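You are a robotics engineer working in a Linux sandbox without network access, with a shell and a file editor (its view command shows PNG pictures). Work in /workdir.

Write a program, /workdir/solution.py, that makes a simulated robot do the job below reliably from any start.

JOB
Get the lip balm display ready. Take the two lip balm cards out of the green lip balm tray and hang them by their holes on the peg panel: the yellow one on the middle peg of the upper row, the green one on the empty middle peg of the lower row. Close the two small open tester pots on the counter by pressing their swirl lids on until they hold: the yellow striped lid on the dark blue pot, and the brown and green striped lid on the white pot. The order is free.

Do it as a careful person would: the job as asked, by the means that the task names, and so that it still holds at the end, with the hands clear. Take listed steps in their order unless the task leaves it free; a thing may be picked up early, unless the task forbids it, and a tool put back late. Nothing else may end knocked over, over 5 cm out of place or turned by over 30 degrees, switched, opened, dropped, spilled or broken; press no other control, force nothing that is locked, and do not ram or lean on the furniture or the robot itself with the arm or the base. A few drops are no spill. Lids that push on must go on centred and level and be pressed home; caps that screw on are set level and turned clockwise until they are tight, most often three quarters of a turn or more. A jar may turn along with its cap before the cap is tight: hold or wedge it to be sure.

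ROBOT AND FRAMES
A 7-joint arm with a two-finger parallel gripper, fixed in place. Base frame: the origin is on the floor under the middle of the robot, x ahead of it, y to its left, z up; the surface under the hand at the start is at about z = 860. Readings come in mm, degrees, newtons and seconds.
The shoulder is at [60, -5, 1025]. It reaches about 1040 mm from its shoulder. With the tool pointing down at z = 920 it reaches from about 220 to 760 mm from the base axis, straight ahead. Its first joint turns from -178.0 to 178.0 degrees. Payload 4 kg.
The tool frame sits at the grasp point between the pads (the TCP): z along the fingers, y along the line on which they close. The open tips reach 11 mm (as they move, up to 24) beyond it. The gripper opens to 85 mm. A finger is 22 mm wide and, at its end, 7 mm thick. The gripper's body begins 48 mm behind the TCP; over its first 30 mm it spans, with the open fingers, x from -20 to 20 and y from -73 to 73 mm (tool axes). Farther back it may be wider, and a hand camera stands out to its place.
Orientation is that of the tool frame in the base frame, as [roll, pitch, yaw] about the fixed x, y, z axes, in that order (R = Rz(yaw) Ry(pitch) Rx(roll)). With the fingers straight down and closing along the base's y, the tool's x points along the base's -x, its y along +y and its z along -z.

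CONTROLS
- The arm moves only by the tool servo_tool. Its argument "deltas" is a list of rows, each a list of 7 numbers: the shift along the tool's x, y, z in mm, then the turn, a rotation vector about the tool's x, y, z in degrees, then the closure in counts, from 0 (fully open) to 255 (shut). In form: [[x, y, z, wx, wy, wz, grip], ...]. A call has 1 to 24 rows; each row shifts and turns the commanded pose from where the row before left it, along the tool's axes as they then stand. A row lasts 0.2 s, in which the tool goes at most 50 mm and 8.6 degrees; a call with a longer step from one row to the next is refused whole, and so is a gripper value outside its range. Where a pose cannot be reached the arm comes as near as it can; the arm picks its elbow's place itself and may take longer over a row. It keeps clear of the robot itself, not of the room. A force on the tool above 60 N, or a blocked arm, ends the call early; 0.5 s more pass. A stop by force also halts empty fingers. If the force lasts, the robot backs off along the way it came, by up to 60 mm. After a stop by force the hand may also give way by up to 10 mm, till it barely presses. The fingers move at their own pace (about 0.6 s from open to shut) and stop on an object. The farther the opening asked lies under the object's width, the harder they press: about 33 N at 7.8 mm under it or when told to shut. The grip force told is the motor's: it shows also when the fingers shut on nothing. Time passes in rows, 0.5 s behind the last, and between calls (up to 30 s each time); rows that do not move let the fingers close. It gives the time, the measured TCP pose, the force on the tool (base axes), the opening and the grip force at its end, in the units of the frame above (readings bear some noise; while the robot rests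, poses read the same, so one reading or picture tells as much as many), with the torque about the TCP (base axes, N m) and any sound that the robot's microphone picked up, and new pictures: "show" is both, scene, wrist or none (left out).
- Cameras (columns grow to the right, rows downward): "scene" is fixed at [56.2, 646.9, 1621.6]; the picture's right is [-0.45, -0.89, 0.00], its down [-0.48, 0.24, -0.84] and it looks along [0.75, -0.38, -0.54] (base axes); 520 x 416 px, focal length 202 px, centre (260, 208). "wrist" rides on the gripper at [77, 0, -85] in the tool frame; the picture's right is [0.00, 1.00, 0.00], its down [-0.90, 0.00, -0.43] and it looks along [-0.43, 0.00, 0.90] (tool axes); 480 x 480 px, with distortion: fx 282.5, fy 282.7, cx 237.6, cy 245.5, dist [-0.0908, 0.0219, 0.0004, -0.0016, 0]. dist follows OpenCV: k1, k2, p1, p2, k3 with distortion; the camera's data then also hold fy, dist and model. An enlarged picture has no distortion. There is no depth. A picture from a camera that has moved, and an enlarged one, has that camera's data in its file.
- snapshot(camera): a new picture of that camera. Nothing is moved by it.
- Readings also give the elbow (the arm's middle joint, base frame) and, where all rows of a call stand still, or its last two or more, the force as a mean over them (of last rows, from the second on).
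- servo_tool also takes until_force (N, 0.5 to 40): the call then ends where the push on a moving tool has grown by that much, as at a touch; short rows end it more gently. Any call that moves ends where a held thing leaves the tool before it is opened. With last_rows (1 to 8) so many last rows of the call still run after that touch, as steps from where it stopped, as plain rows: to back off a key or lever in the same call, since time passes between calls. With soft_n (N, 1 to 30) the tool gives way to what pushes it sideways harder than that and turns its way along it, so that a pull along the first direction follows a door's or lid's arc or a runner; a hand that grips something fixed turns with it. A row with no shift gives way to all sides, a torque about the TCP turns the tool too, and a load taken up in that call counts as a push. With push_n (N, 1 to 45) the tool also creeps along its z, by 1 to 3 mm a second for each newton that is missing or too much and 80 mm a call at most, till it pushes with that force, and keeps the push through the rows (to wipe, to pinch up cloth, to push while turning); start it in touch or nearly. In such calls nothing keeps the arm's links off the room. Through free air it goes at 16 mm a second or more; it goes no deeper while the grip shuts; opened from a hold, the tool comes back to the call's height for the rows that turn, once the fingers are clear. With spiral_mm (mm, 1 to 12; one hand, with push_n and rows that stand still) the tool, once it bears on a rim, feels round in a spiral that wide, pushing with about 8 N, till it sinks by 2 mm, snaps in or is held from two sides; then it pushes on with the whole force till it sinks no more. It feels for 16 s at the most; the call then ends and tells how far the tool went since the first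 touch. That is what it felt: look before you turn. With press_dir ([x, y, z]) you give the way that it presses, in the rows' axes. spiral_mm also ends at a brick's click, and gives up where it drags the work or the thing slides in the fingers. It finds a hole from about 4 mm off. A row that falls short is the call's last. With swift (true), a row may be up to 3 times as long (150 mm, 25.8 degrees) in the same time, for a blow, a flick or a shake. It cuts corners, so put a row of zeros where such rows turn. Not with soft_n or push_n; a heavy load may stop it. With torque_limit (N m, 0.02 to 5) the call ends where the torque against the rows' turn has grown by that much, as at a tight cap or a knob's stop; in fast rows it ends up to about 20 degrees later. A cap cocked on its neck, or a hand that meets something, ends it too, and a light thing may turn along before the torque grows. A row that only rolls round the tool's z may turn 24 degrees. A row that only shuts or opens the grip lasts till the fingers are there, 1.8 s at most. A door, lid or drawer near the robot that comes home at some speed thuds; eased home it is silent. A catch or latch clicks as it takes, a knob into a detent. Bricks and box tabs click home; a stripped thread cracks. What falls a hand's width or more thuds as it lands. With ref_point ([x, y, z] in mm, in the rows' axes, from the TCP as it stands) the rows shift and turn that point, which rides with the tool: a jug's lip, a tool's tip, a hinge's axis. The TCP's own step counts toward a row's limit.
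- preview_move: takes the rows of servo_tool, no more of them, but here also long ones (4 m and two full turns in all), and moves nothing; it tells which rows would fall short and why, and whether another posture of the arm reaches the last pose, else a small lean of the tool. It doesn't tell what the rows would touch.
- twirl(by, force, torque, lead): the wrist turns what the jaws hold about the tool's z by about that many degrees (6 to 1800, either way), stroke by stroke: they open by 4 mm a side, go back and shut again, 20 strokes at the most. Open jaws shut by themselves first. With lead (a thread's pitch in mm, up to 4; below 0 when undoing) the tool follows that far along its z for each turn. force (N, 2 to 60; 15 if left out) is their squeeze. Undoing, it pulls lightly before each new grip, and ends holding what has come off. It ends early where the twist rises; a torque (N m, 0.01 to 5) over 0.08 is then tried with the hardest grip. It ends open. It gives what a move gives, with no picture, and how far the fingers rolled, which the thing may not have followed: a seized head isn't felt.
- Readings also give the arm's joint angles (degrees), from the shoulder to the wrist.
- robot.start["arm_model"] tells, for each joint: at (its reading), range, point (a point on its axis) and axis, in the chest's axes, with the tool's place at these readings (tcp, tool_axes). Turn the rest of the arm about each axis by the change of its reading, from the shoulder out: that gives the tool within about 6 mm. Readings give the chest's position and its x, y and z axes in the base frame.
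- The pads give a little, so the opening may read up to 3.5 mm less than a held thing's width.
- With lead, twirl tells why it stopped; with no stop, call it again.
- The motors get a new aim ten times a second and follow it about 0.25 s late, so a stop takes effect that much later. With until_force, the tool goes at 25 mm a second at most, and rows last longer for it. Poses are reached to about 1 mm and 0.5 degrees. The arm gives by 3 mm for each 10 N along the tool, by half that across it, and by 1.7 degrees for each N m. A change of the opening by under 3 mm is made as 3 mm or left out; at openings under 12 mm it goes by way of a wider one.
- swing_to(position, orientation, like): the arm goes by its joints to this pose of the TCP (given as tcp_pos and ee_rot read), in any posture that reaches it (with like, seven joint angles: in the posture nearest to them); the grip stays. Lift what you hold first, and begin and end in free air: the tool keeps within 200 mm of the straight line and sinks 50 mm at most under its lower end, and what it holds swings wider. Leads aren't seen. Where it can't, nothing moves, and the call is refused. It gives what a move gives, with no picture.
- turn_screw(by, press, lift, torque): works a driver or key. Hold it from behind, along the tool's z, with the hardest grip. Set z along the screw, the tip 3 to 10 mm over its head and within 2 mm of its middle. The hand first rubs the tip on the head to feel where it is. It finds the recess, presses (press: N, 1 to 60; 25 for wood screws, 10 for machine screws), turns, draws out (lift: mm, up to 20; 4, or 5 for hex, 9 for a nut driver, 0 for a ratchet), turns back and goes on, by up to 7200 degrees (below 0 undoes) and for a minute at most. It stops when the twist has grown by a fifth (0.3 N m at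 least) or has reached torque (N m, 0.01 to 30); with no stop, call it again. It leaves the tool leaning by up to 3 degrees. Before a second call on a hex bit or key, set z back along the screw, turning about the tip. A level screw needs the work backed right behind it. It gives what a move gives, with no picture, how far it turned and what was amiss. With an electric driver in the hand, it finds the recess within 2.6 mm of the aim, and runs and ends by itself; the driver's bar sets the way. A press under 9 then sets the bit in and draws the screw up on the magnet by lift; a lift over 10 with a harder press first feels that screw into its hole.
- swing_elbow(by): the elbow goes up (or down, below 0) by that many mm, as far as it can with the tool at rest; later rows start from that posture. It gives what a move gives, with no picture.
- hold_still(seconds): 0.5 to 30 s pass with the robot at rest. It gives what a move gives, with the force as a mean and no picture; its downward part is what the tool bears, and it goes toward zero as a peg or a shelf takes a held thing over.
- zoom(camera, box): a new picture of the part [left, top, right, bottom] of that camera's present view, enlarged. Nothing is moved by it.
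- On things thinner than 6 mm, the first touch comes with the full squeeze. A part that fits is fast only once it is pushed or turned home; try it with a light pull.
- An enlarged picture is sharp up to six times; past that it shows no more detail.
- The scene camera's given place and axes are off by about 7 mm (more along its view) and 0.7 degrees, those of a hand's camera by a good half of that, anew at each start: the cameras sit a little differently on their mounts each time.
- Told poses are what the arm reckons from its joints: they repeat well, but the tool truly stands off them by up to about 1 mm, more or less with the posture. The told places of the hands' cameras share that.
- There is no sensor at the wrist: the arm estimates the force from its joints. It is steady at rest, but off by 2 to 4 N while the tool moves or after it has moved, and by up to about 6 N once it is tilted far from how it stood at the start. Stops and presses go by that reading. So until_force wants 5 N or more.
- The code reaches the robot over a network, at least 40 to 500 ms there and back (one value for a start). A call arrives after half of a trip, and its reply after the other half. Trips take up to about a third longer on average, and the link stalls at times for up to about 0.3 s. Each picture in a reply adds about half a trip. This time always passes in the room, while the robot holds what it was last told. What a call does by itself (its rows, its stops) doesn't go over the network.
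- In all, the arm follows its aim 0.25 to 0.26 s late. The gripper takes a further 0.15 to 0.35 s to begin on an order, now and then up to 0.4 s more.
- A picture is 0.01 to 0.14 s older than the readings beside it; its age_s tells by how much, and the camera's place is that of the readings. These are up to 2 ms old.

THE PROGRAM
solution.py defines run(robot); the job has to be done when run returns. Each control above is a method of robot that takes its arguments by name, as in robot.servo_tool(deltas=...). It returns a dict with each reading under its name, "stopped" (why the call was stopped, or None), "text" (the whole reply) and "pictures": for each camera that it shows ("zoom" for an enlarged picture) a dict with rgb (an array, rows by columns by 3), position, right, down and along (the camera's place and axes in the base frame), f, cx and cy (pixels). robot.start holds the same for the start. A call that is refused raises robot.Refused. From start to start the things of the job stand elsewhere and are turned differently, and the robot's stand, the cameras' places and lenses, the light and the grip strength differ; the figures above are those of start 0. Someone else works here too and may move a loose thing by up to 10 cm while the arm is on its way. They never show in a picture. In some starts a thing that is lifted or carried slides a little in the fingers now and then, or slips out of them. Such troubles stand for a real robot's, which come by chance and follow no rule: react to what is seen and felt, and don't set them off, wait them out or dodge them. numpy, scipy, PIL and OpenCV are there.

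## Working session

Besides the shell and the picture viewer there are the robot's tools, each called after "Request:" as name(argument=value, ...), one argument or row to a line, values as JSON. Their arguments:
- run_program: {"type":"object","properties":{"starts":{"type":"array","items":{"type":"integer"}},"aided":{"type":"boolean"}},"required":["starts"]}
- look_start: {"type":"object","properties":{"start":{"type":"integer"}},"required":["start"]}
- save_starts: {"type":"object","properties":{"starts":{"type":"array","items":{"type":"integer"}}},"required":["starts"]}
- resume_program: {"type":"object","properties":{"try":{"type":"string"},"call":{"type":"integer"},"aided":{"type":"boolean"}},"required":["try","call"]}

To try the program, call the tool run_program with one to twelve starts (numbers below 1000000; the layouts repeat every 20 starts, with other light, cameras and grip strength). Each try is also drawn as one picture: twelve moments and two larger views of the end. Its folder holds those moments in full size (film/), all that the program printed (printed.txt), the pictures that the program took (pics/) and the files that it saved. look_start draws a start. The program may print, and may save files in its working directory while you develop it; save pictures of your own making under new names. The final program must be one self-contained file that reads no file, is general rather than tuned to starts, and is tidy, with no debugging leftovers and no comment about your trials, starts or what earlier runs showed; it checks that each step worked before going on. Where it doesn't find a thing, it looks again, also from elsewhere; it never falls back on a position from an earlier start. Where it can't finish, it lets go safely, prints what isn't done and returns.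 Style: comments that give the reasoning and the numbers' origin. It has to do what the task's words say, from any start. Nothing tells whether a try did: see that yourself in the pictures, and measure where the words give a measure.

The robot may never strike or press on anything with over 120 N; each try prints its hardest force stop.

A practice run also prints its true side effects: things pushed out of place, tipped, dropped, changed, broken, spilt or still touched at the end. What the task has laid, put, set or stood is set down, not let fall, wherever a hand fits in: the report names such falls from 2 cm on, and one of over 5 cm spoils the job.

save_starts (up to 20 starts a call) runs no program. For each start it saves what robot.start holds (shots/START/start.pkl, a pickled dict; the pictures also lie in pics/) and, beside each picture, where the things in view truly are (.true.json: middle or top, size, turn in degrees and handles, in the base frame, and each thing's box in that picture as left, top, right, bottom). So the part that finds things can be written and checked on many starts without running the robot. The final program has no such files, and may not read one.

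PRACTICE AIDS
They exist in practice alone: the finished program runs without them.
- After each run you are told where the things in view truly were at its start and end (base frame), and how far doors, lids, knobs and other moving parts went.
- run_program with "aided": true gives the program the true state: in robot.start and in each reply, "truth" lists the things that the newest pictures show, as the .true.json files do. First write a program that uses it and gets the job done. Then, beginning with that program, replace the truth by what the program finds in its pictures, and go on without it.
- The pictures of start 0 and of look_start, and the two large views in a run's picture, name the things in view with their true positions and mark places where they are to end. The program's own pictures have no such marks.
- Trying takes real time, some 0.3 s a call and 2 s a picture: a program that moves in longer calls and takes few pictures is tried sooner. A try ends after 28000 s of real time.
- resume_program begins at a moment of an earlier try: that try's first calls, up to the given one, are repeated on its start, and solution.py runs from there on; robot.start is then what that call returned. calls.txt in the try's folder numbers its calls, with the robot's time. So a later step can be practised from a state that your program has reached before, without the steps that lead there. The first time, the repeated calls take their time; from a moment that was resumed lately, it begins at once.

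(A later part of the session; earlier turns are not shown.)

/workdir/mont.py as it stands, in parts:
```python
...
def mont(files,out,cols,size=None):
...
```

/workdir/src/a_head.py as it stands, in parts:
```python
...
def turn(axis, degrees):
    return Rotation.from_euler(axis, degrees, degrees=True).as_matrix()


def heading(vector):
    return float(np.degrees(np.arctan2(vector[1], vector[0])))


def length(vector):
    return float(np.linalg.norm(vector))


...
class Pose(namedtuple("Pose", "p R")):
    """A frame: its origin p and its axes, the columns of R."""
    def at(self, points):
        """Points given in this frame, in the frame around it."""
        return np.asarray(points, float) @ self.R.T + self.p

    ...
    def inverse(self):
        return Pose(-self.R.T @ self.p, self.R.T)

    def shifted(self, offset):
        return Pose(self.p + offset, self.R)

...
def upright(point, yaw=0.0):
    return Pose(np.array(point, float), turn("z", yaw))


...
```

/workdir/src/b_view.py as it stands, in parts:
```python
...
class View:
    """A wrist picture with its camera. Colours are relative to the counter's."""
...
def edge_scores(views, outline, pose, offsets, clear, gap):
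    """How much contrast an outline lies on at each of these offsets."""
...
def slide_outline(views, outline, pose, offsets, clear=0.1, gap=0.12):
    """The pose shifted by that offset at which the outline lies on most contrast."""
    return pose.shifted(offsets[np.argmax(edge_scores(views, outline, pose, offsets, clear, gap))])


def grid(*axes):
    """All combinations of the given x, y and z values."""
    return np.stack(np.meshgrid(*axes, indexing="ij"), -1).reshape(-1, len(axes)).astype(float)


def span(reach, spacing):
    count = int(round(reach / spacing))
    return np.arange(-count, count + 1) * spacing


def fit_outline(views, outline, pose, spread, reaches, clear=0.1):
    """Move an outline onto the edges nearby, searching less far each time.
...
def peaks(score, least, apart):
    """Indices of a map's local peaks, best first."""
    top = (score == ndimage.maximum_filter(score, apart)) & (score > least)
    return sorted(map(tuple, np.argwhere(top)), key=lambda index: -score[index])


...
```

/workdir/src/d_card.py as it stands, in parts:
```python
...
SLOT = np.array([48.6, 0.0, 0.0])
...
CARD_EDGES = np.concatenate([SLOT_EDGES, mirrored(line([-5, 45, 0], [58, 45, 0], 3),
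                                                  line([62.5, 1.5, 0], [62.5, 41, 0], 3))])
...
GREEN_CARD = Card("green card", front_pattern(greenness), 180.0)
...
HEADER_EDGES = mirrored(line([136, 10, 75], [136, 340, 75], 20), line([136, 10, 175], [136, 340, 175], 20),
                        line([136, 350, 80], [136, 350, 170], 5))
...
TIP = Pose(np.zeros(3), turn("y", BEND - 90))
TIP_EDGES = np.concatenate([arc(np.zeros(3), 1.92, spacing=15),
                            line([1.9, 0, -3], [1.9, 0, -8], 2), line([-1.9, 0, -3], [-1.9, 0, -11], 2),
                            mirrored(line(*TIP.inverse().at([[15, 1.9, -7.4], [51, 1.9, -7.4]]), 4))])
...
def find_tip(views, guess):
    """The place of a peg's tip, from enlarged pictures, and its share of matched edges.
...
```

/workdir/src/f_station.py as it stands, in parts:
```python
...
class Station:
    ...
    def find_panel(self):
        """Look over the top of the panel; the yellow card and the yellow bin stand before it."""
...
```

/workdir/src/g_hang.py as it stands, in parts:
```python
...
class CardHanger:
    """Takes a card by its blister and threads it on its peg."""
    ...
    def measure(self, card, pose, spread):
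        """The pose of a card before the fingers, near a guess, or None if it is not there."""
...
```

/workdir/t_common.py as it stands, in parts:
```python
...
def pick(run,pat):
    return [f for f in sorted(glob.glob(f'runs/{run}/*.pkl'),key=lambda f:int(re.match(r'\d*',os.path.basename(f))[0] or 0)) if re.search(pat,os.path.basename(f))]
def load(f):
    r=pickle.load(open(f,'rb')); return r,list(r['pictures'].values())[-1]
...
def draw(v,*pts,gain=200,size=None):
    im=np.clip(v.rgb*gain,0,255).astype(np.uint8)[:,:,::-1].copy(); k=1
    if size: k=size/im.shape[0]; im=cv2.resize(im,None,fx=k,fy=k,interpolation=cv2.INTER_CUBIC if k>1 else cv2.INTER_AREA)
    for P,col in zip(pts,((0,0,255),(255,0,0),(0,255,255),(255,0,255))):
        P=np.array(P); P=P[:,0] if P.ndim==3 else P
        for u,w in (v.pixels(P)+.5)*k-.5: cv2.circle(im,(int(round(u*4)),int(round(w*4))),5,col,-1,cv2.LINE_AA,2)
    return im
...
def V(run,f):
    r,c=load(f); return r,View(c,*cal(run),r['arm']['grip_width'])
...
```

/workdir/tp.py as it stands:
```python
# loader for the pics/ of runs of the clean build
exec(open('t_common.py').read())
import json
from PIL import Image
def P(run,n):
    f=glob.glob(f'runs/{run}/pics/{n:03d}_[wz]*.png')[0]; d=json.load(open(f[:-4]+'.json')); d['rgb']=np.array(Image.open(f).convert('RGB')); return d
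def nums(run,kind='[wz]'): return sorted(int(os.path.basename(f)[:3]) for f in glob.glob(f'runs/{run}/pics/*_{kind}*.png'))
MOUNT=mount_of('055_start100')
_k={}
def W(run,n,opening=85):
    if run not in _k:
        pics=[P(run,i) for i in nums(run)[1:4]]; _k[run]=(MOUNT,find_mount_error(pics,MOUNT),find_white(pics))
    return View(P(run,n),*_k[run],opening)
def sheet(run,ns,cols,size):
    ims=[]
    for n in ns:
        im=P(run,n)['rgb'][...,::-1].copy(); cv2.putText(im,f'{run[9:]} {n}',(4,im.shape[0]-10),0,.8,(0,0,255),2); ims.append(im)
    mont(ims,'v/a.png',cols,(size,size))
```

```bash
cd /workdir && python - <<'E'
exec(open('tp.py').read())
for run,ns in (('056_start217',[24,27,30,37,39,44,46,49,51,54,57,64,67,77,87,97,106,115,120,124,126]),('056_start207',None)):
    print(run)
    for n in ns or [n for n in nums(run) if n<190]:
        t=W(run,n).tool; print(' ',n,t.p.round(1),Rotation.from_matrix(t.R).as_euler('xyz',degrees=True).round(1), 'z' if n in nums(run,'z') else '')
E
sed -n 36,56p runs/056_start217/calls.txt | awk '{printf "%s:%s(%s) ",$1,$4,$2}'; grep -h SHORT runs/0[345]*/log.txt | awk '{print $2}' | sort | uniq -c
```

```text
056_start217
  24 [ 514.1  304.7 1009.5] [179.6 -28.1  33.9] 
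  27 [515.2 318.6 941. ] [-179.6    0.3    0.8] 
  30 [515.1 319.7 890.6] [-179.7    0.4    0.3] 
  37 [ 777.1  110.5 1328. ] [-179.6  -54.9   -1.6] 
  39 [ 792.2  110.6 1316.9] [-179.1  -54.5   -1.5] 
  44 [ 774.8  110.6 1331. ] [179.9 -64.9  -1. ] 
  46 [ 780.8   85.5 1147.4] [179.9 -54.8  -1.1] z
  49 [ 781.5  120.2 1147.4] [179.9 -54.8  -1.1] z
  51 [ 781.6  154.9 1147.4] [179.8 -54.8  -1. ] z
  54 [ 514.1  207.5 1010.6] [-178.8  -26.7   23.4] 
  57 [515.2 218.5 941.5] [-179.9    1.1    0.8] 
  64 [ 518.4  188.2 1003.7] [-162.6  -29.5   16.2] 
  67 [510.2 243.3 946.9] [-165.1    3.1    0.5] 
  77 [510.8 246.5 941.5] [-165.4    3.1    0.6] 
  87 [510.7 247.  939.9] [-165.3    3.3    0.7] 
  97 [510.9 248.  940.2] [-165.1    3.4    0.9] 
  106 [510.5 249.1 939.5] [-165.1    3.9    1.1] 
  115 [346.2 327.7 999.7] [-179.8  -18.5   49. ] 
  120 [ 276.5  215.8 1000. ] [-180.   -18.4   44.9] 
  124 [358.3 330.  930.5] [-180.     0.2   48. ] z
  126 [358.4 329.8 885.9] [-180.     0.2   48. ] z
056_start207
  0 [ 490.6  -89.7 1129.1] [-180.    -0.   179.9] 
  4 [ 375.1 -221.  1220.3] [-179.7  -22.1  -35.2] 
  6 [ 438.6   67.2 1220. ] [180.  -22.   10.1] 
  9 [ 280.9  315.7 1220.1] [179.9 -21.9  55. ] 
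  11 [ 536.8  150.9 1599.2] [-179.5  -75.9   17.2] 
  14 [ 553.8  165.  1586.7] [-179.1  -72.1   -1.4] 
  17 [ 730.8  142.8 1326.9] [-179.6  -55.1   -1.9] z
  19 [ 730.9  178.6 1327.1] [-179.7  -55.1   -1.9] z
  21 [ 732.2  213.4 1326.6] [-179.7  -55.    -1.9] z
  24 [ 550.7  323.5 1010. ] [-179.2  -27.7   33. ] 
  27 [548.6 338.4 942. ] [179.5   0.3   0.7] 
  30 [548.3 337.  890.2] [-179.5    0.1    0.8] 
  39 [ 663.3  164.8 1094.1] [165.5 -25.5  24. ] 
  42 [ 657.   392.  1092.7] [165.2 -25.8  41.9] 
  44 [ 269.7  367.8 1093.7] [165.8 -25.   69.7] 
  47 [ 286.5   64.9 1094.9] [166.3 -23.7  27.6] 
  50 [ 548.4  323.5 1009.5] [180.  -27.9  33.8] 
  53 [548.  336.9 941.1] [-179.8    0.4    3.1] 
  56 [548.3 335.6 890.1] [-179.8    0.3    3.1] 
  63 [ 729.4  160.6 1326.6] [-179.6  -54.8   -1.6] 
  65 [ 744.   162.2 1315.7] [-179.6  -54.9   -2.1] 
  70 [ 726.1  162.1 1331. ] [-179.6  -64.8   -2. ] 
  72 [ 730.6  142.8 1146.7] [-179.3  -54.9   -2.4] z
  74 [ 730.9  177.7 1146.9] [179.8 -55.2  -1.4] z
  77 [ 732.5  213.5 1146.4] [179.8 -55.2  -1.4] z
  80 [ 554.8   72.8 1599.9] [-178.7  -75.9    6.9] 
  83 [ 557.4  175.5 1586.8] [-179.1  -72.1   -2. ] 
  85 [ 732.8  223.  1146.9] [-179.5  -55.1   -2.1] z
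  87 [ 732.2  192.5 1146.4] [-179.5  -55.1   -2.2] z
  90 [ 730.9  154.4 1146.4] [-179.5  -55.1   -2.1] z
  93 [ 555.2   72.4 1599.4] [-178.6  -75.8    7.2] 
  96 [ 558.4  175.3 1586.4] [-179.7  -72.1   -1.3] 
  101 [ 731.   141.3 1147.2] [179.9 -55.1  -1.5] z
  103 [ 732.7  175.3 1147.1] [179.9 -55.1  -1.5] z
  105 [ 733.   211.5 1147.3] [-179.8  -55.    -1.6] z
  109 [ 554.1   72.7 1600.3] [-179.6  -76.2    8.2] 
  111 [ 557.8  175.2 1587.4] [179.7 -72.1  -0.7] 
  113 [ 732.6  220.2 1147.3] [-179.7  -54.8   -1.5] z
  115 [ 732.1  188.8 1147. ] [-179.6  -54.8   -1.6] z
  118 [ 731.5  149.6 1146.7] [-179.6  -54.9   -1.6] z
  121 [ 555.1   72.8 1599.9] [-179.4  -76.2    7.8] 
  124 [ 558.2  174.6 1586.9] [-179.6  -71.9   -1.4] 
  128 [ 731.2  143.5 1148. ] [-179.8  -55.1   -1.7] z
  131 [ 731.6  177.4 1147.3] [-179.8  -55.1   -1.7] z
  133 [ 733.   212.9 1146.7] [-179.8  -55.1   -1.7] z
  136 [ 554.4   72.  1600.5] [-179.4  -76.2    8. ] 
  138 [ 557.4  175.  1587.6] [-179.7  -71.9   -1.2] 
  141 [ 733.2  222.1 1147. ] [179.9 -54.9  -1.7] z
  143 [ 731.7  191.5 1147.9] [-179.8  -55.    -1.7] z
  145 [ 731.3  153.2 1146.7] [-179.8  -55.    -1.7] z
  148 [ 554.8   72.5 1600.1] [-178.6  -75.9    6.9] 
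  151 [ 556.9  174.  1587.1] [-179.1  -72.2   -1.7] 
  155 [ 730.6  142.1 1146.6] [-179.8  -55.1   -1.8] z
  157 [ 732.6  177.2 1147.1] [-179.7  -55.1   -1.8] z
  159 [ 733.7  211.1 1146.4] [-179.8  -55.1   -1.8] z
  163 [ 555.7   71.8 1599.9] [-179.6  -76.1    8. ] 
  165 [ 558.2  172.6 1586.7] [-179.6  -72.    -1. ] 
  167 [ 732.7  220.9 1147.7] [-179.5  -55.    -1.8] z
  170 [ 731.8  191.2 1146.1] [-179.5  -55.    -1.7] z
  172 [ 731.   151.  1147.1] [-179.4  -55.    -1.8] z
  175 [ 554.3  228.8 1009.6] [-176.1  -26.7   22.1] 
  178 [549.2 236.  940.9] [-179.9    1.     0.8] 
  180 [548.6 234.3 890.3] [-179.5    0.4    0.8] 
  189 [ 731.4  162.1 1151.6] [179.8 -64.9  -1.1] 
36:snapshot(75.1) 37:servo_tool(77.4) 38:zoom(77.5) 39:servo_tool(79.0) 40:zoom(79.1) 41:servo_tool(80.0) 42:zoom(80.1) 43:servo_tool(93.6) 44:snapshot(93.7) 45:servo_tool(95.0) 46:servo_tool(97.1) 47:snapshot(97.2) 48:servo_tool(99.6) 49:servo_tool(100.8) 50:servo_tool(101.9) 51:servo_tool(114.2) 52:snapshot(114.3) 53:servo_tool(116.0) 54:servo_tool(118.2) 55:snapshot(118.3) 56:servo_tool(120.7)       9 _run
      7 look_at
      2 pick
      3 rest
      1 turn_over
      4 withdraw
```

```bash
cd /workdir && cat > solution.py <<'E'
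def run(robot):
    s=robot.start
    print({k:v for k,v in s.items() if k not in('pictures','arm_model','text')})
    print(s['text'][:900])
E
python - <<'E'
import pickle,glob,re
seen=set()
for f in glob.glob('runs/0[2345]*/*.pkl'):
    d=pickle.load(open(f,'rb'))
    if isinstance(d,dict) and 'short' in d.get('text',''):
        t=[l for l in d['text'].split('\n') if 'short' in l][0]
        k=re.sub(r'[\d.]+','#',t)
        if k not in seen: seen.add(k); print(f,d['stopped'],t[:400])
E
```

```text
runs/042_start24/049_turn_over.pkl None out of reach, approached as far as the arm can: row 6 (row 6: joint 4 at its end (1 is at the shoulder); short by 19.0 mm and 0.0 degrees)
```

Request:
resume_program(
  try="056_start217",
  call=51,
)

```text
start 217: the program ran to its end; ended at 114 s after 0 calls; force stops 0; side effects: none; picture: runs/058_start217/film.png
truly, at the start (base frame, mm): lemon lip balm middle [540.0, 320.0, 880.0], turned -89.0 degrees; upper middle peg top [918.0, 110.0, 1360.0], turned -90.0 degrees; mint lip balm middle [540.0, 218.0, 880.0], turned -89.0 degrees; lower middle peg top [895.0, 110.0, 1180.0], turned -90.0 degrees; lemon lip balm tester middle [284.0, 219.0, 866.0], turned 121.0 degrees; mint lip balm tester middle [360.0, 30.0, 866.0], turned -88.0 degrees; price checker switch middle [506.0, -162.0, 899.0], turned to 12.0 degrees (shut -12.0, open 12.0); void key middle [506.0, -240.0, 898.0], slid to -0.0 (shut 0.0, open 3.0); mint swirl lid middle [360.0, -50.0, 873.0], turned -90.0 degrees; clear key middle [506.0, -300.0, 898.0], slid to -0.0 (shut 0.0, open 3.0); returns bin middle [770.0, 43.0, 902.0], turned -90.0 degrees; lip balm tray middle [540.0, 213.0, 890.0], turned -90.0 degrees
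truly, at the end (base frame, mm): lemon lip balm middle [888.0, 110.0, 1307.0], turned -89.0 degrees; upper middle peg top [918.0, 110.0, 1360.0], turned -90.0 degrees; mint lip balm middle [533.0, 245.0, 880.0], turned -90.0 degrees; lower middle peg top [895.0, 110.0, 1180.0], turned -90.0 degrees; lemon lip balm tester middle [284.0, 219.0, 866.0], turned 121.0 degrees; mint lip balm tester middle [360.0, 30.0, 866.0], turned -88.0 degrees; lip balm tray middle [539.0, 212.0, 890.0], turned -90.0 degrees; lemon swirl lid middle [360.0, 330.0, 873.0], turned -90.0 degrees; top stock chest drawer middle [544.0, 240.0, 744.0], slid to 0.0 (shut 0.0, open 615.0); mint swirl lid middle [360.0, -50.0, 873.0], turned -90.0 degrees; returns bin middle [770.0, 43.0, 902.0], turned -90.0 degrees; second stock chest drawer middle [544.0, 240.0, 608.0], slid to 0.0 (shut 0.0, open 615.0); memo pad middle [660.0, 575.0, 926.0], turned -90.0 degrees; memo pad middle [673.0, 571.0, 926.0], turned -90.0 degrees; memo pad middle [686.0, 575.0, 926.0], turned -90.0 degrees; memo pad middle [699.0, 571.0, 926.0], turned -90.0 degrees
truly, parts that move: price checker switch turns from -12 (shut) to 12 (open) degrees: 12 at the start, 12 to 12 on the way, 12 at the end; void key slides from 0 (shut) to 3 (open) mm: -0 at the start, -0 to -0 on the way, -0 at the end; clear key slides from 0 (shut) to 3 (open) mm: -0 at the start, -0 to -0 on the way, -0 at the end; top stock chest drawer slides from 0 (shut) to 615 (open) mm: 0 at the start, 0 to 0 on the way, 0 at the end; second stock chest drawer slides from 0 (shut) to 615 (open) mm: 0 at the start, 0 to 0 on the way, 0 at the end
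{'stopped': None, 'time_s': 114.2, 'tcp_pos': [518.5, 188.4, 1004.0], 'ee_rot': [-162.7, -29.5, 16.3], 'ft_force': [-1.6, -1.5, -0.7], 'moment': [0.05, -0.11, -0.01], 'grip_width': 72.9, 'gripper_force': 0.1, 'joint angles': [-13.4, 14.3, -27.9, 111.0, -25.4, 30.9, 27.8], 'elbow': [156.9, -29.0, 1433.0], "joints allow a turn about the tool's z of": [220.0, -230.0], 'chest position': [-0.1, -0.0, 1024.9], 'chest axes': [[1.0, 0.0, 0.0], [0.0, 1.0, 0.0], [0.0, 0.0, 1.0]]}
time_s: 114.2
tcp_pos: [518.5, 188.4, 1004.0]
ee_rot: [-162.7, -29.5, 16.3]
ft_force: [-1.6, -1.5, -0.7]
moment: [0.05, -0.11, -0.01]
grip_width: 72.9
gripper_force: 0.1
joint angles: [-13.4, 14.3, -27.9, 111.0, -25.4, 30.9, 27.8]
elbow: [156.9, -29.0, 1433.0]
joints allow a turn about the tool's z of: [220.0, -230.0]
chest position: [-0.1, -0.0, 1024.9]
chest axes: [[1.0, 0.0, 0.0], [0.0, 1.0, 0.0], [0.0, 0.0, 1.0]]
```

```bash
cd /workdir && cat > u4.py <<'E'
exec(open('tp.py').read())
run='056_start217'
v=W(run,57,61); pose=upright([540,218,862.5],1)
class A: 
    def look(s): return v
h=CardHanger.__new__(CardHanger); h.arm=A()
f=h.measure(GREEN_CARD,pose,[2]*6)
ims=[draw(v,f.at(CARD_EDGES),size=480)]
run='056_start207'
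for ns,g in (((17,19,21),(797,178,1367.4)),((72,74,77),(797,178,1187.4)),((85,87,90),(797,177,1187.4)),((167,170,172),(797,176,1187.4))):
    vs=[W(run,n,61) for n in ns]
    t=vs[1].tool; side=0 if ns[0] in(17,72) else 15
    rel=TIP * upright([0, side, 10]) * upright(-SLOT) * CardHanger.GRASP.pose
    guess=t*rel.inverse(); guess=upright([*guess.p[:2],g[2]],heading(guess.R[:,0]))
    tip,sup=find_tip(vs,guess); print(ns,guess.p,heading(guess.R[:,0]),tip,sup)
    if ns[0] in (72,85): ims+=[draw(x,(Pose(tip,guess.R)*TIP).at(TIP_EDGES),[[796.4,160,g[2]]],size=480) for x in vs]
v=W(run,14); p,s=find_panel(v); print(p.p,heading(p.R[:,0]),s); ims.append(draw(v,p.at(HEADER_EDGES),upright([796.4,160,1367.4]).at(HEADER_EDGES)))
mont(ims,'v/a.png',4,(400,400))
E
python u4.py; grep -h "^ card" runs/0[345]*/log.txt | wc -l
```

```text
 card [534.74 230.85 881.8 ] [ 1.   -0.01 -0.01] [ 0.01 -0.03  1.  ] [0.17, 0.17, 0.1, 0.14, 0.47, 0.49, 0.5]
160Traceback (most recent call last):
  File "/workdir/u4.py", line 8, in <module>
    ims=[draw(v,f.at(CARD_EDGES),size=480)]
                ^^^^
AttributeError: 'NoneType' object has no attribute 'at'
```

View /workdir/v/a.png

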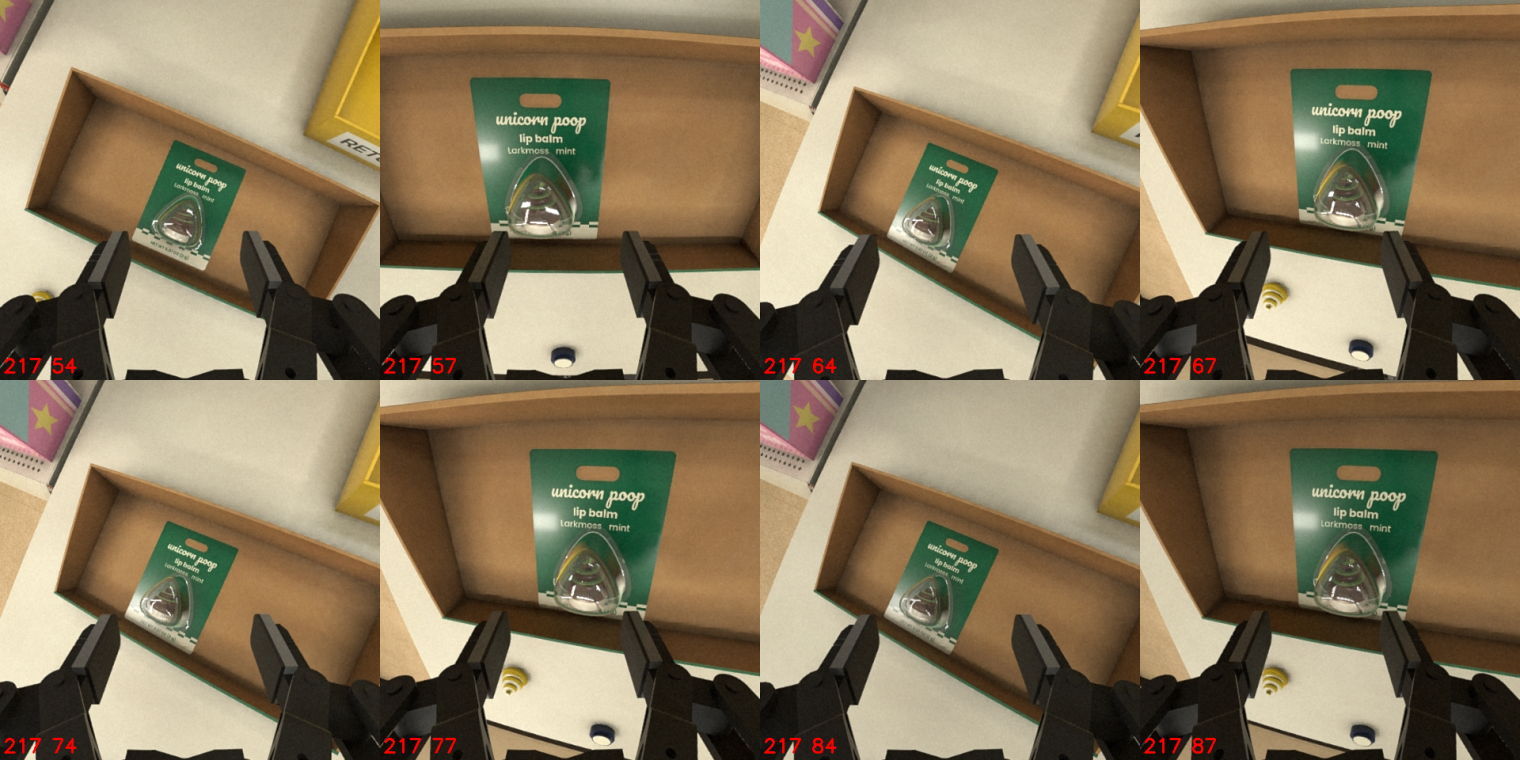

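```bash
cd /workdir && sed -i 's/^ims=\[draw(v,f.at.*/ims=[]/' u4.py && python u4.py; python - <<'E'
import glob,re,numpy as np
num=lambda l:np.array([float(x) for x in re.findall(r'-?\d+\.\d*(?:e-?\d+)?',l)])
out=[]
for f in sorted(glob.glob('runs/0[345]*/log.txt')):
    last=None
    for l in open(f):
        if l.startswith(' spot'): a=num(l); last=a if a[-1]>.6 else last
        elif l.startswith(' card') and last is not None:
            b=num(l); out.append((round(np.linalg.norm(b[:3]-last[:3]),1),round(np.degrees(np.linalg.norm(b[3:9]-last[3:9])/1.4)),b[9:].max(),f[5:17])); last=None
        elif l.startswith(' grasp'): last=None
print(len(out),sorted(out)[-12:])
E
```

```text
 card [534.74 230.85 881.8 ] [ 1.   -0.01 -0.01] [ 0.01 -0.03  1.  ] [0.17, 0.17, 0.1, 0.14, 0.47, 0.49, 0.5]
(17, 19, 21) [ 799.94  176.54 1367.4 ] -1.6224073137984976 [ 798.52  159.66 1366.4 ] 0.5961538461538461
(72, 74, 77) [ 799.88  175.86 1187.4 ] -1.5637228734933326 [ 801.96  160.3  1184.9 ] 0.5
(85, 87, 90) [ 800.7   175.15 1187.4 ] -1.7558281514478313 [ 802.15  160.14 1184.76] 0.4423076923076923
(167, 170, 172) [ 800.58  174.44 1187.4 ] -1.3329208251755598 [ 806.93  160.13 1185.36] 0.5256410256410257
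[ 800.64  176.39 1367.4 ] -1.7928770114401271 0.9999979005919558
44 [(np.float64(1.3), 0, np.float64(1.0), '032_start6/l'), (np.float64(1.3), 0, np.float64(1.0), '034_start6/l'), (np.float64(1.3), 0, np.float64(1.0), '057_start207'), (np.float64(1.4), 0, np.float64(1.0), '031_start108'), (np.float64(1.4), 0, np.float64(1.0), '032_start32/'), (np.float64(1.4), 0, np.float64(1.0), '034_start3/l'), (np.float64(1.5), 0, np.float64(1.0), '034_start6/l'), (np.float64(1.9), 0, np.float64(1.0), '033_start6/l'), (np.float64(4.0), 0, np.float64(0.87), '032_start6/l'), (np.float64(7.3), 0, np.float64(0.88), '032_start6/l'), (np.float64(12.0), 4, np.float64(0.14), '031_start100'), (np.float64(29.3), 0, np.float64(1.0), '032_start6/l')]
```

View /workdir/v/a.png

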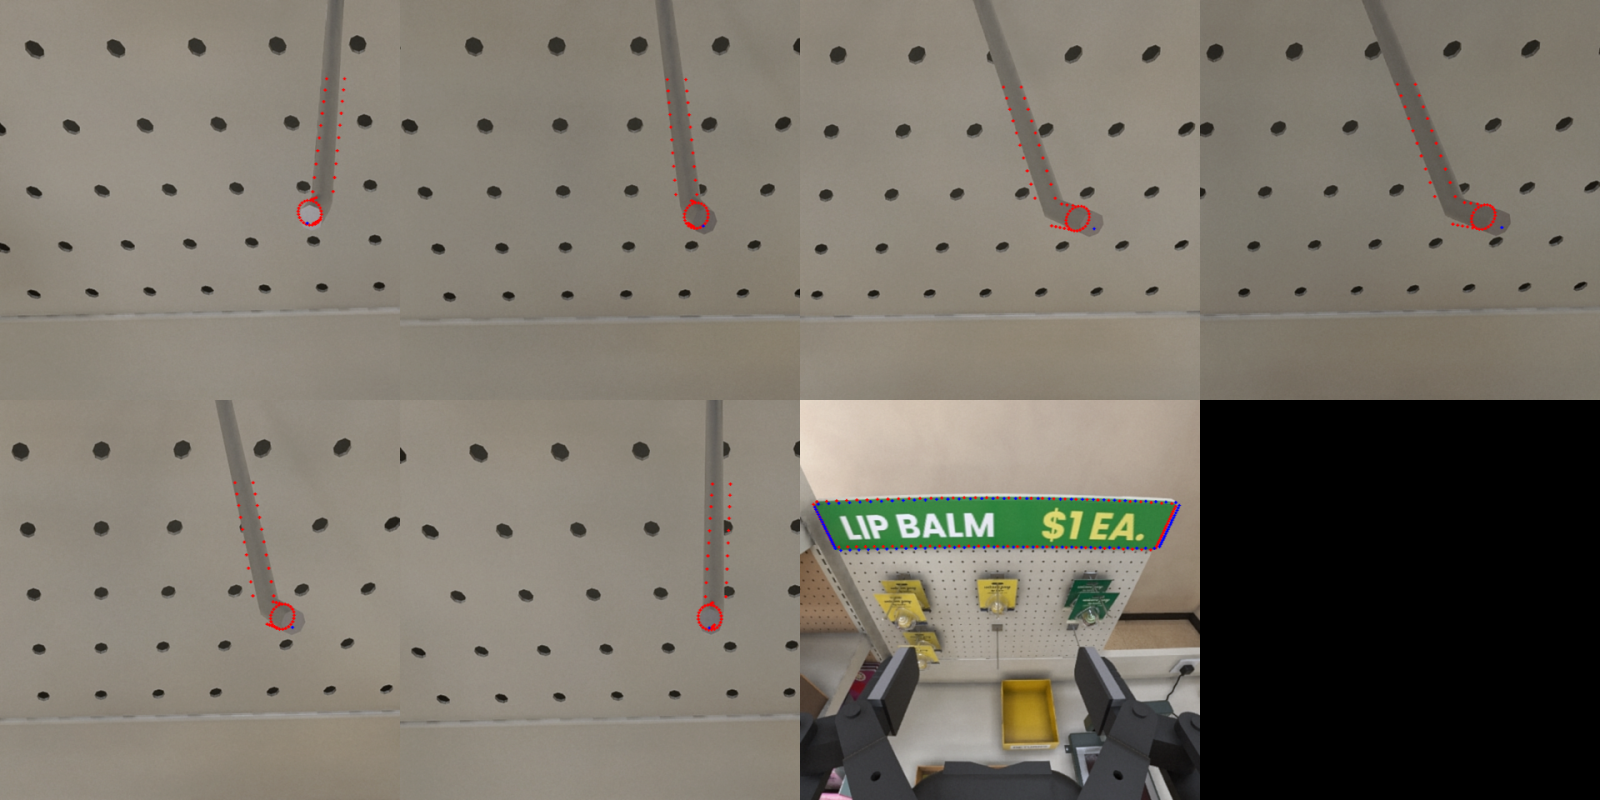

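```bash
cd /workdir && cat > u5.py <<'E'
exec(open('tp.py').read())
# collect peg triples: (run, views, guess)
data=[]
def add(run,vs):
    if len(vs)<3: return
    d=(vs[1].tool.p-vs[0].tool.p)@vs[0].tool.R[:,1]
    side=0 if abs(abs(d)-35)<2.4 else 15
    rel=TIP * upright([0, side, 10]) * upright(-SLOT) * CardHanger.GRASP.pose
    g=vs[1].tool*rel.inverse(); z=1367.4 if g.p[2]>1280 else 1187.4
    yaw=heading(np.mean([(v.tool*rel.inverse()).R[:,0] for v in vs],0))
    out=[]
    for v in vs:
        d=dict(v.__dict__); d['tool']=tuple(d['tool']); d['camera']=tuple(d['camera']); d['rgb']=d['rgb'].astype(np.float16); out.append(d)
    data.append((run,out,[*g.p[:2],z],yaw))
for run in sorted(os.path.basename(r) for r in glob.glob('runs/*')):
    if run<'027' or not (run<'029' or run[:3] in('032','040','056','057') or run>'058'): continue
    if pick(run,'find_peg'):
        vs=[V(run,f)[1] for f in pick(run,'find_peg')]
    elif os.path.isdir(f'runs/{run}/pics') and not glob.glob(f'runs/{run}/*.pkl'):
        vs=[W(run,n,61) for n in nums(run,'z') if P(run,n)['position'][2]>1200]
    else: continue
    for k in range(0,len(vs),3): add(run,vs[k:k+3])
pickle.dump(data,open('v/pegs.pk','wb')); print(len(data))
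E
python u5.py; cat > u6.py <<'E'
exec(open('tp.py').read())
import sys,time
if len(sys.argv)>1: exec(open(sys.argv[1]).read())
from multiprocessing import Pool
D=pickle.load(open('v/pegs.pk','rb'))
def mk(d):
    v=View.__new__(View); v.__dict__=dict(d); v.tool=Pose(*d['tool']); v.camera=Pose(*d['camera']); v.rgb=d['rgb'].astype(np.float32); return v
def one(k):
    cv2.setNumThreads(1)
    run,ds,g,yaw=D[k]; vs=[mk(d) for d in ds]; t0=time.process_time()
    r=find_tip(vs,upright(g,yaw)); tip,sup=r
    ty=round(yaw/45)*45; yw=yaw
    if isinstance(tip,Pose): yw=heading(tip.R[:,0]); tip=tip.p
    loc=turn('z',-ty)@tip; e=(loc-[796.4,160,1367.4]+[25,25,90])%[50,50,180]-[25,25,90]
    return run,e,sup,yaw-ty,yw-ty,time.process_time()-t0,(turn('z',-ty)@(g-tip))
if __name__=='__main__':
    R=Pool(os.cpu_count()).map(one,range(len(D)))
    E=np.array([r[1] for r in R]); S=np.array([r[2] for r in R])
    print('err sd',E.std(0),'mean',E.mean(0),'support pct',np.percentile(S,[0,5,10,25,50]),'yaw guess sd',np.std([r[3] for r in R]).round(2),'fit sd',np.std([r[4] for r in R]).round(2),'t',np.mean([r[5] for r in R]).round(1),'guess off max',np.abs([r[6] for r in R]).max(0))
    for k,r in enumerate(R):
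        if r[2]<.62 or abs(r[1][0])>3.5: print(k,r[0],r[1],round(r[2],2),round(r[3],1),round(r[4],1))
E
nproc; time python u6.py
```

```text
83
2
err sd [2.69 0.57 1.53] mean [ 3.69 -0.01 -0.89] support pct [0.42 0.49 0.5  0.63 0.71] yaw guess sd 0.81 fit sd 0.81 t 0.5 guess off max [10.86 16.88  6.44]
6 027_start103 [ 4.73  0.97 -0.93] 0.63 -1.1 -1.1
7 027_start103 [ 4.82  0.98 -1.09] 0.63 -1.1 -1.1
9 027_start104 [ 5.25 -0.22 -2.17] 0.71 -0.6 -0.6
15 027_start107 [ 3.6 -0.2 -1.1] 0.71 0.8 0.8
16 028_start24 [ 2.21  0.4  -0.2 ] 0.61 -1.9 -1.9
17 028_start24 [ 5.12  0.56 -1.67] 0.56 -1.8 -1.8
18 028_start27 [ 3.51  0.19 -1.44] 0.76 -0.5 -0.5
21 028_start3 [ 1.58 -0.23 -0.93] 0.5 1.3 1.3
38 040_start204 [11.24  3.15 -5.8 ] 0.65 -1.0 -1.0
41 040_start205 [ 3.97 -0.3  -1.31] 0.65 0.8 0.8
44 056_start207 [ 2.12 -0.34 -1.  ] 0.6 -1.6 -1.6
45 056_start207 [ 5.6   0.3  -2.53] 0.5 -1.7 -1.7
46 056_start207 [ 5.71  0.1  -2.65] 0.42 -1.7 -1.7
47 056_start207 [ 5.86  0.27 -2.61] 0.54 -1.6 -1.6
48 056_start207 [ 5.05  0.1  -2.27] 0.49 -1.3 -1.3
49 056_start207 [ 6.03  0.3  -6.44] 0.53 -1.6 -1.6
50 056_start207 [10.2   0.43 -1.61] 0.49 -1.6 -1.6
51 056_start207 [ 5.05  0.24 -2.11] 0.5 -1.6 -1.6
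52 056_start207 [10.61  0.09 -2.09] 0.51 -1.3 -1.3
53 056_start207 [ 3.82  0.19 -1.36] 0.65 -1.1 -1.1
54 056_start208 [ 3.67  0.11 -2.01] 0.63 -1.1 -1.1
55 056_start208 [ 4.78  0.52 -2.25] 0.62 -1.0 -1.0
59 056_start210 [ 3.99  0.07 -1.52] 0.77 0.3 0.3
62 056_start212 [ 3.82  0.38 -2.37] 0.69 -0.7 -0.7
63 056_start212 [ 4.2   0.53 -2.74] 0.69 -0.9 -0.9
65 056_start213 [ 4.77 -0.63 -1.76] 0.62 1.3 1.3
68 056_start215 [ 3.61  0.09 -0.48] 0.67 -1.2 -1.2
69 056_start215 [ 4.22  0.41 -0.43] 0.66 -1.2 -1.2
71 056_start216 [ 4.48 -0.04 -1.77] 0.76 -0.5 -0.5
72 056_start217 [ 4.25 -0.51 -2.32] 0.65 -1.1 -1.1
74 057_start207 [ 4.69  0.22 -1.94] 0.54 -1.5 -1.5
75 057_start207 [ 5.34  0.38 -2.37] 0.49 -1.6 -1.6
76 057_start207 [15.55 -0.13 -2.77] 0.5 -1.2 -1.2
77 057_start207 [ 4.91  0.31 -1.95] 0.49 -1.4 -1.4
78 057_start207 [10.1   0.26 -2.62] 0.46 -1.4 -1.4
80 057_start215 [ 4.08 -0.   -0.92] 0.72 -0.9 -0.9
81 057_start217 [ 4.87  0.5  -2.77] 0.63 -1.4 -1.4
82 057_start217 [13.56  0.99 -5.21] 0.6 -1.6 -1.6
real	0m22.563s
user	0m39.557s
sys	0m2.753s
```

```bash
cd /workdir && cat > w1.py <<'E'
def find_tip(views, guess):
    def refine(rough):
        nearby = grid(span(1.5, 0.25), span(1.5, 0.25), [0]) @ rough.R.T
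        weight, moment, supports = np.zeros((3, 3)), np.zeros(3), []
        for view in views:
            pose = slide_outline([view], TIP_EDGES, rough, nearby, 0.08, 0.25)
            pose, support = fit_outline([view], TIP_EDGES, pose, [1, 1, 0, 0, 0, 1], (0.7, 0.6), 0.04)
            sight = (pose.p - view.camera.p) / length(pose.p - view.camera.p)
            sideways = np.eye(3) - np.outer(sight, sight)
            weight, moment = weight + sideways, moment + sideways @ pose.p
            supports.append(support)
        return Pose(np.linalg.solve(weight, moment),rough.R@TIP.R.T), float(np.mean(supports))

    steps = span(16, 1.5), span(24, 0.75), span(7, 1)
    offsets = (grid(*steps) @ guess.R.T).reshape(*map(len, steps), 3)
    tips = [guess * upright([0,0,0],yaw) * TIP for yaw in span(2.4, 0.8)]
    scores = np.array([edge_scores(views, TIP_EDGES, tip, offsets.reshape(-1, 3), 0.08, 0.7).reshape(offsets.shape[:3]) for tip in tips])
    return max((refine(tips[index[0]].shifted(offsets[index[1:]])) for index in peaks(scores, 0, 3)[:10]), key=lambda fit: fit[1])
E
sed -i 's/if r\[2\]<.62 or abs(r\[1\]\[0\])>3.5/if r[2]<.62 or abs(r[1][0]-2.5)>3/' u6.py; time python u6.py w1.py
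```

```text
err sd [0.72 0.45 0.83] mean [ 2.14 -0.19 -0.22] support pct [0.63 0.66 0.69 0.71 0.74] yaw guess sd 0.81 fit sd 0.57 t 3.3 guess off max [ 8.22 16.92  2.37]
81 057_start217 [-2.08  1.87  1.52] 0.63 -1.4 1.0
real	2m27.219s
user	4m18.988s
sys	0m18.696s
```

```bash
cd /workdir && cat > u7.py <<'E'
import sys
exec(open('u6.py').read().split("if __name__")[0])
ims=[]
for k in eval(sys.argv[2]):
    run,ds,g,yaw=D[k]; vs=[mk(d) for d in ds]; tip,s=find_tip(vs,upright(g,yaw)); print(k,tip.p if isinstance(tip,Pose) else tip,s)
    tip=tip if isinstance(tip,Pose) else upright(tip,yaw)
    ims+=[draw(x,(tip*TIP).at(TIP_EDGES),size=480) for x in vs]
mont(ims,'v/a.png',3,(480,480))
E
python u7.py w1.py "[81]"
```

```text
81 [ 844.32  111.87 1368.92] 0.6346153846153847
```

View /workdir/v/a.png

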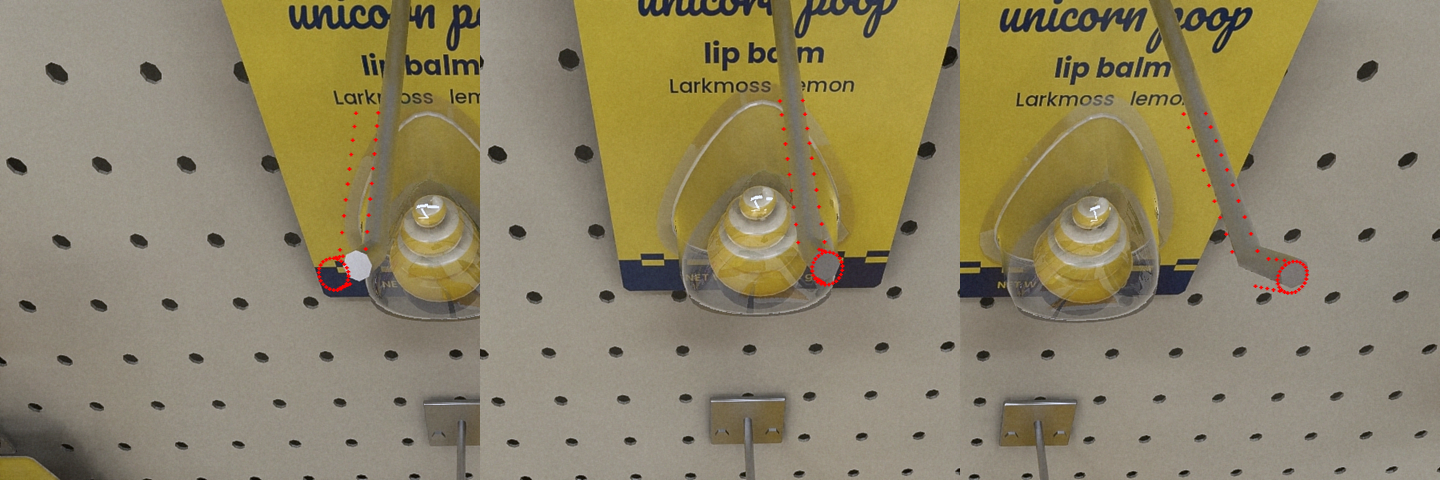

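```bash
cd /workdir && python - <<'E'
s=open('w1.py').read()
s=s.replace("    return max((refine","    print([(refine(tips[i[0]].shifted(offsets[i[1:]]))[0].p.round(1).tolist(),round(refine(tips[i[0]].shifted(offsets[i[1:]]))[1],2),int(i[0]),round(scores[i],1)) for i in peaks(scores, 0, 3)[:14]])\n    return max((refine")
open('w2.py','w').write(s.replace("round(scores[i],1)","round(float(scores[i]),1)"))
E
python u7.py w2.py "[81,46,38]" | sed 's/), (/\n/g'
```

```text
[([848.0, 109.2, 1366.3], 0.57, 6, 133.4
[844.3, 111.9, 1368.9], 0.63, 6, 132.7
[855.6, 109.7, 1365.9], 0.57, 6, 130.3
[856.3, 109.5, 1365.4], 0.61, 5, 128.5
[851.1, 107.6, 1362.6], 0.56, 6, 128.2
[855.5, 107.5, 1362.1], 0.48, 5, 127.9
[855.0, 108.6, 1363.7], 0.41, 3, 127.5
[845.4, 112.9, 1365.7], 0.5, 0, 125.3
[844.3, 111.9, 1369.0], 0.51, 0, 125.2
[845.9, 114.8, 1370.0], 0.45, 0, 125.0
[863.0, 112.2, 1361.7], 0.53, 3, 124.3
[847.9, 109.1, 1366.4], 0.58, 1, 124.2
[860.1, 108.8, 1362.1], 0.49, 2, 123.8
[859.7, 108.4, 1362.2], 0.57, 5, 123.8)]
81 [ 844.32  111.87 1368.92] 0.6346153846153847
[([798.1, 159.7, 1187.0], 0.64, 6, 144.6
[807.3, 159.5, 1185.6], 0.52, 6, 117.3
[798.0, 159.7, 1187.2], 0.5, 0, 114.6
[813.5, 156.7, 1181.7], 0.45, 5, 106.0
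[811.1, 162.0, 1187.3], 0.31, 1, 103.7
[813.1, 159.7, 1186.5], 0.42, 5, 103.5
[809.7, 160.0, 1181.2], 0.42, 5, 103.5
[807.0, 162.1, 1187.7], 0.35, 1, 102.7
[813.8, 162.1, 1186.9], 0.32, 1, 102.6
[805.3, 162.0, 1186.6], 0.32, 1, 102.3
[807.4, 159.8, 1181.8], 0.62, 5, 99.8
[797.7, 160.0, 1191.5], 0.52, 6, 96.2
[801.6, 157.4, 1181.6], 0.38, 4, 95.0
[811.8, 160.1, 1182.4], 0.38, 0, 93.6)]
46 [ 798.14  159.73 1187.03] 0.641025641025641
[([799.4, 110.3, 1366.4], 0.71, 4, 143.5
[808.8, 113.1, 1360.2], 0.6, 1, 131.0
[807.5, 113.0, 1361.8], 0.62, 4, 130.1
[801.4, 113.0, 1362.2], 0.49, 1, 128.1
[808.0, 105.7, 1359.7], 0.58, 5, 127.9
[808.7, 110.3, 1360.4], 0.5, 6, 127.2
[808.9, 114.8, 1357.4], 0.51, 1, 126.8
[798.7, 110.2, 1366.9], 0.65, 0, 126.7
[803.4, 108.7, 1363.8], 0.61, 5, 125.3
[802.4, 115.2, 1367.2], 0.58, 1, 125.0
[796.6, 113.9, 1370.8], 0.51, 2, 124.1
[809.3, 110.7, 1365.4], 0.63, 3, 124.0
[808.0, 110.0, 1365.9], 0.63, 5, 123.8
[800.0, 114.2, 1368.7], 0.56, 0, 123.7)]
38 [ 799.43  110.27 1366.38] 0.7115384615384616
```

```bash
cd /workdir && python - <<'E'
p='src/d_card.py'; s=open(p).read()
a=s.index("def find_tip")
s=s[:a]+'''def find_tip(views, guess):
    """The place of a peg's tip, from enlarged pictures, and its share of matched edges.

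    The guess is the panel's frame at the tip. The camera's aim is off by up to a degree,
    which turns the rod by up to three, so the search also tries turns. Each picture is
    then fitted by itself, and the lines of sight are crossed.
    """
    def refine(rough):
        nearby = grid(span(1.5, 0.25), span(1.5, 0.25), [0]) @ rough.R.T
        weight, moment, supports = np.zeros((3, 3)), np.zeros(3), []
        for view in views:
            pose = slide_outline([view], TIP_EDGES, rough, nearby, 0.08, 0.25)
            pose, support = fit_outline([view], TIP_EDGES, pose, [1, 1, 0, 0, 0, 1], (0.7, 0.6), 0.04)
            sight = (pose.p - view.camera.p) / length(pose.p - view.camera.p)
            sideways = np.eye(3) - np.outer(sight, sight)
            weight, moment = weight + sideways, moment + sideways @ pose.p
            supports.append(support)
        return np.linalg.solve(weight, moment), float(np.mean(supports))

    steps = span(15, 1.5), span(24, 0.75), span(6, 1)
    offsets = (grid(*steps) @ guess.R.T).reshape(*map(len, steps), 3)
    tips = [guess * upright([0, 0, 0], yaw) * TIP for yaw in span(4, 1)]
    scores = np.array([edge_scores(views, TIP_EDGES, tip, offsets.reshape(-1, 3), 0.08, 0.7) for tip in tips])
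    scores = scores.reshape(len(tips), *offsets.shape[:3]) / (scores.max() + 1e-9)
    fits = [(refine(tips[index[0]].shifted(offsets[index[1:]])), scores[index]) for index in peaks(scores, -1, 3)[:8]]
    return max(fits, key=lambda fit: fit[0][1] + fit[1])[0]
'''
open(p,'w').write(s)
E
time python u6.py
```

```text
err sd [0.68 0.41 0.85] mean [ 2.24 -0.22 -0.28] support pct [0.63 0.67 0.69 0.71 0.74] yaw guess sd 0.81 fit sd 0.81 t 3.4 guess off max [ 8.23 16.78  2.37]
real	2m30.232s
user	4m20.942s
sys	0m20.024s
```

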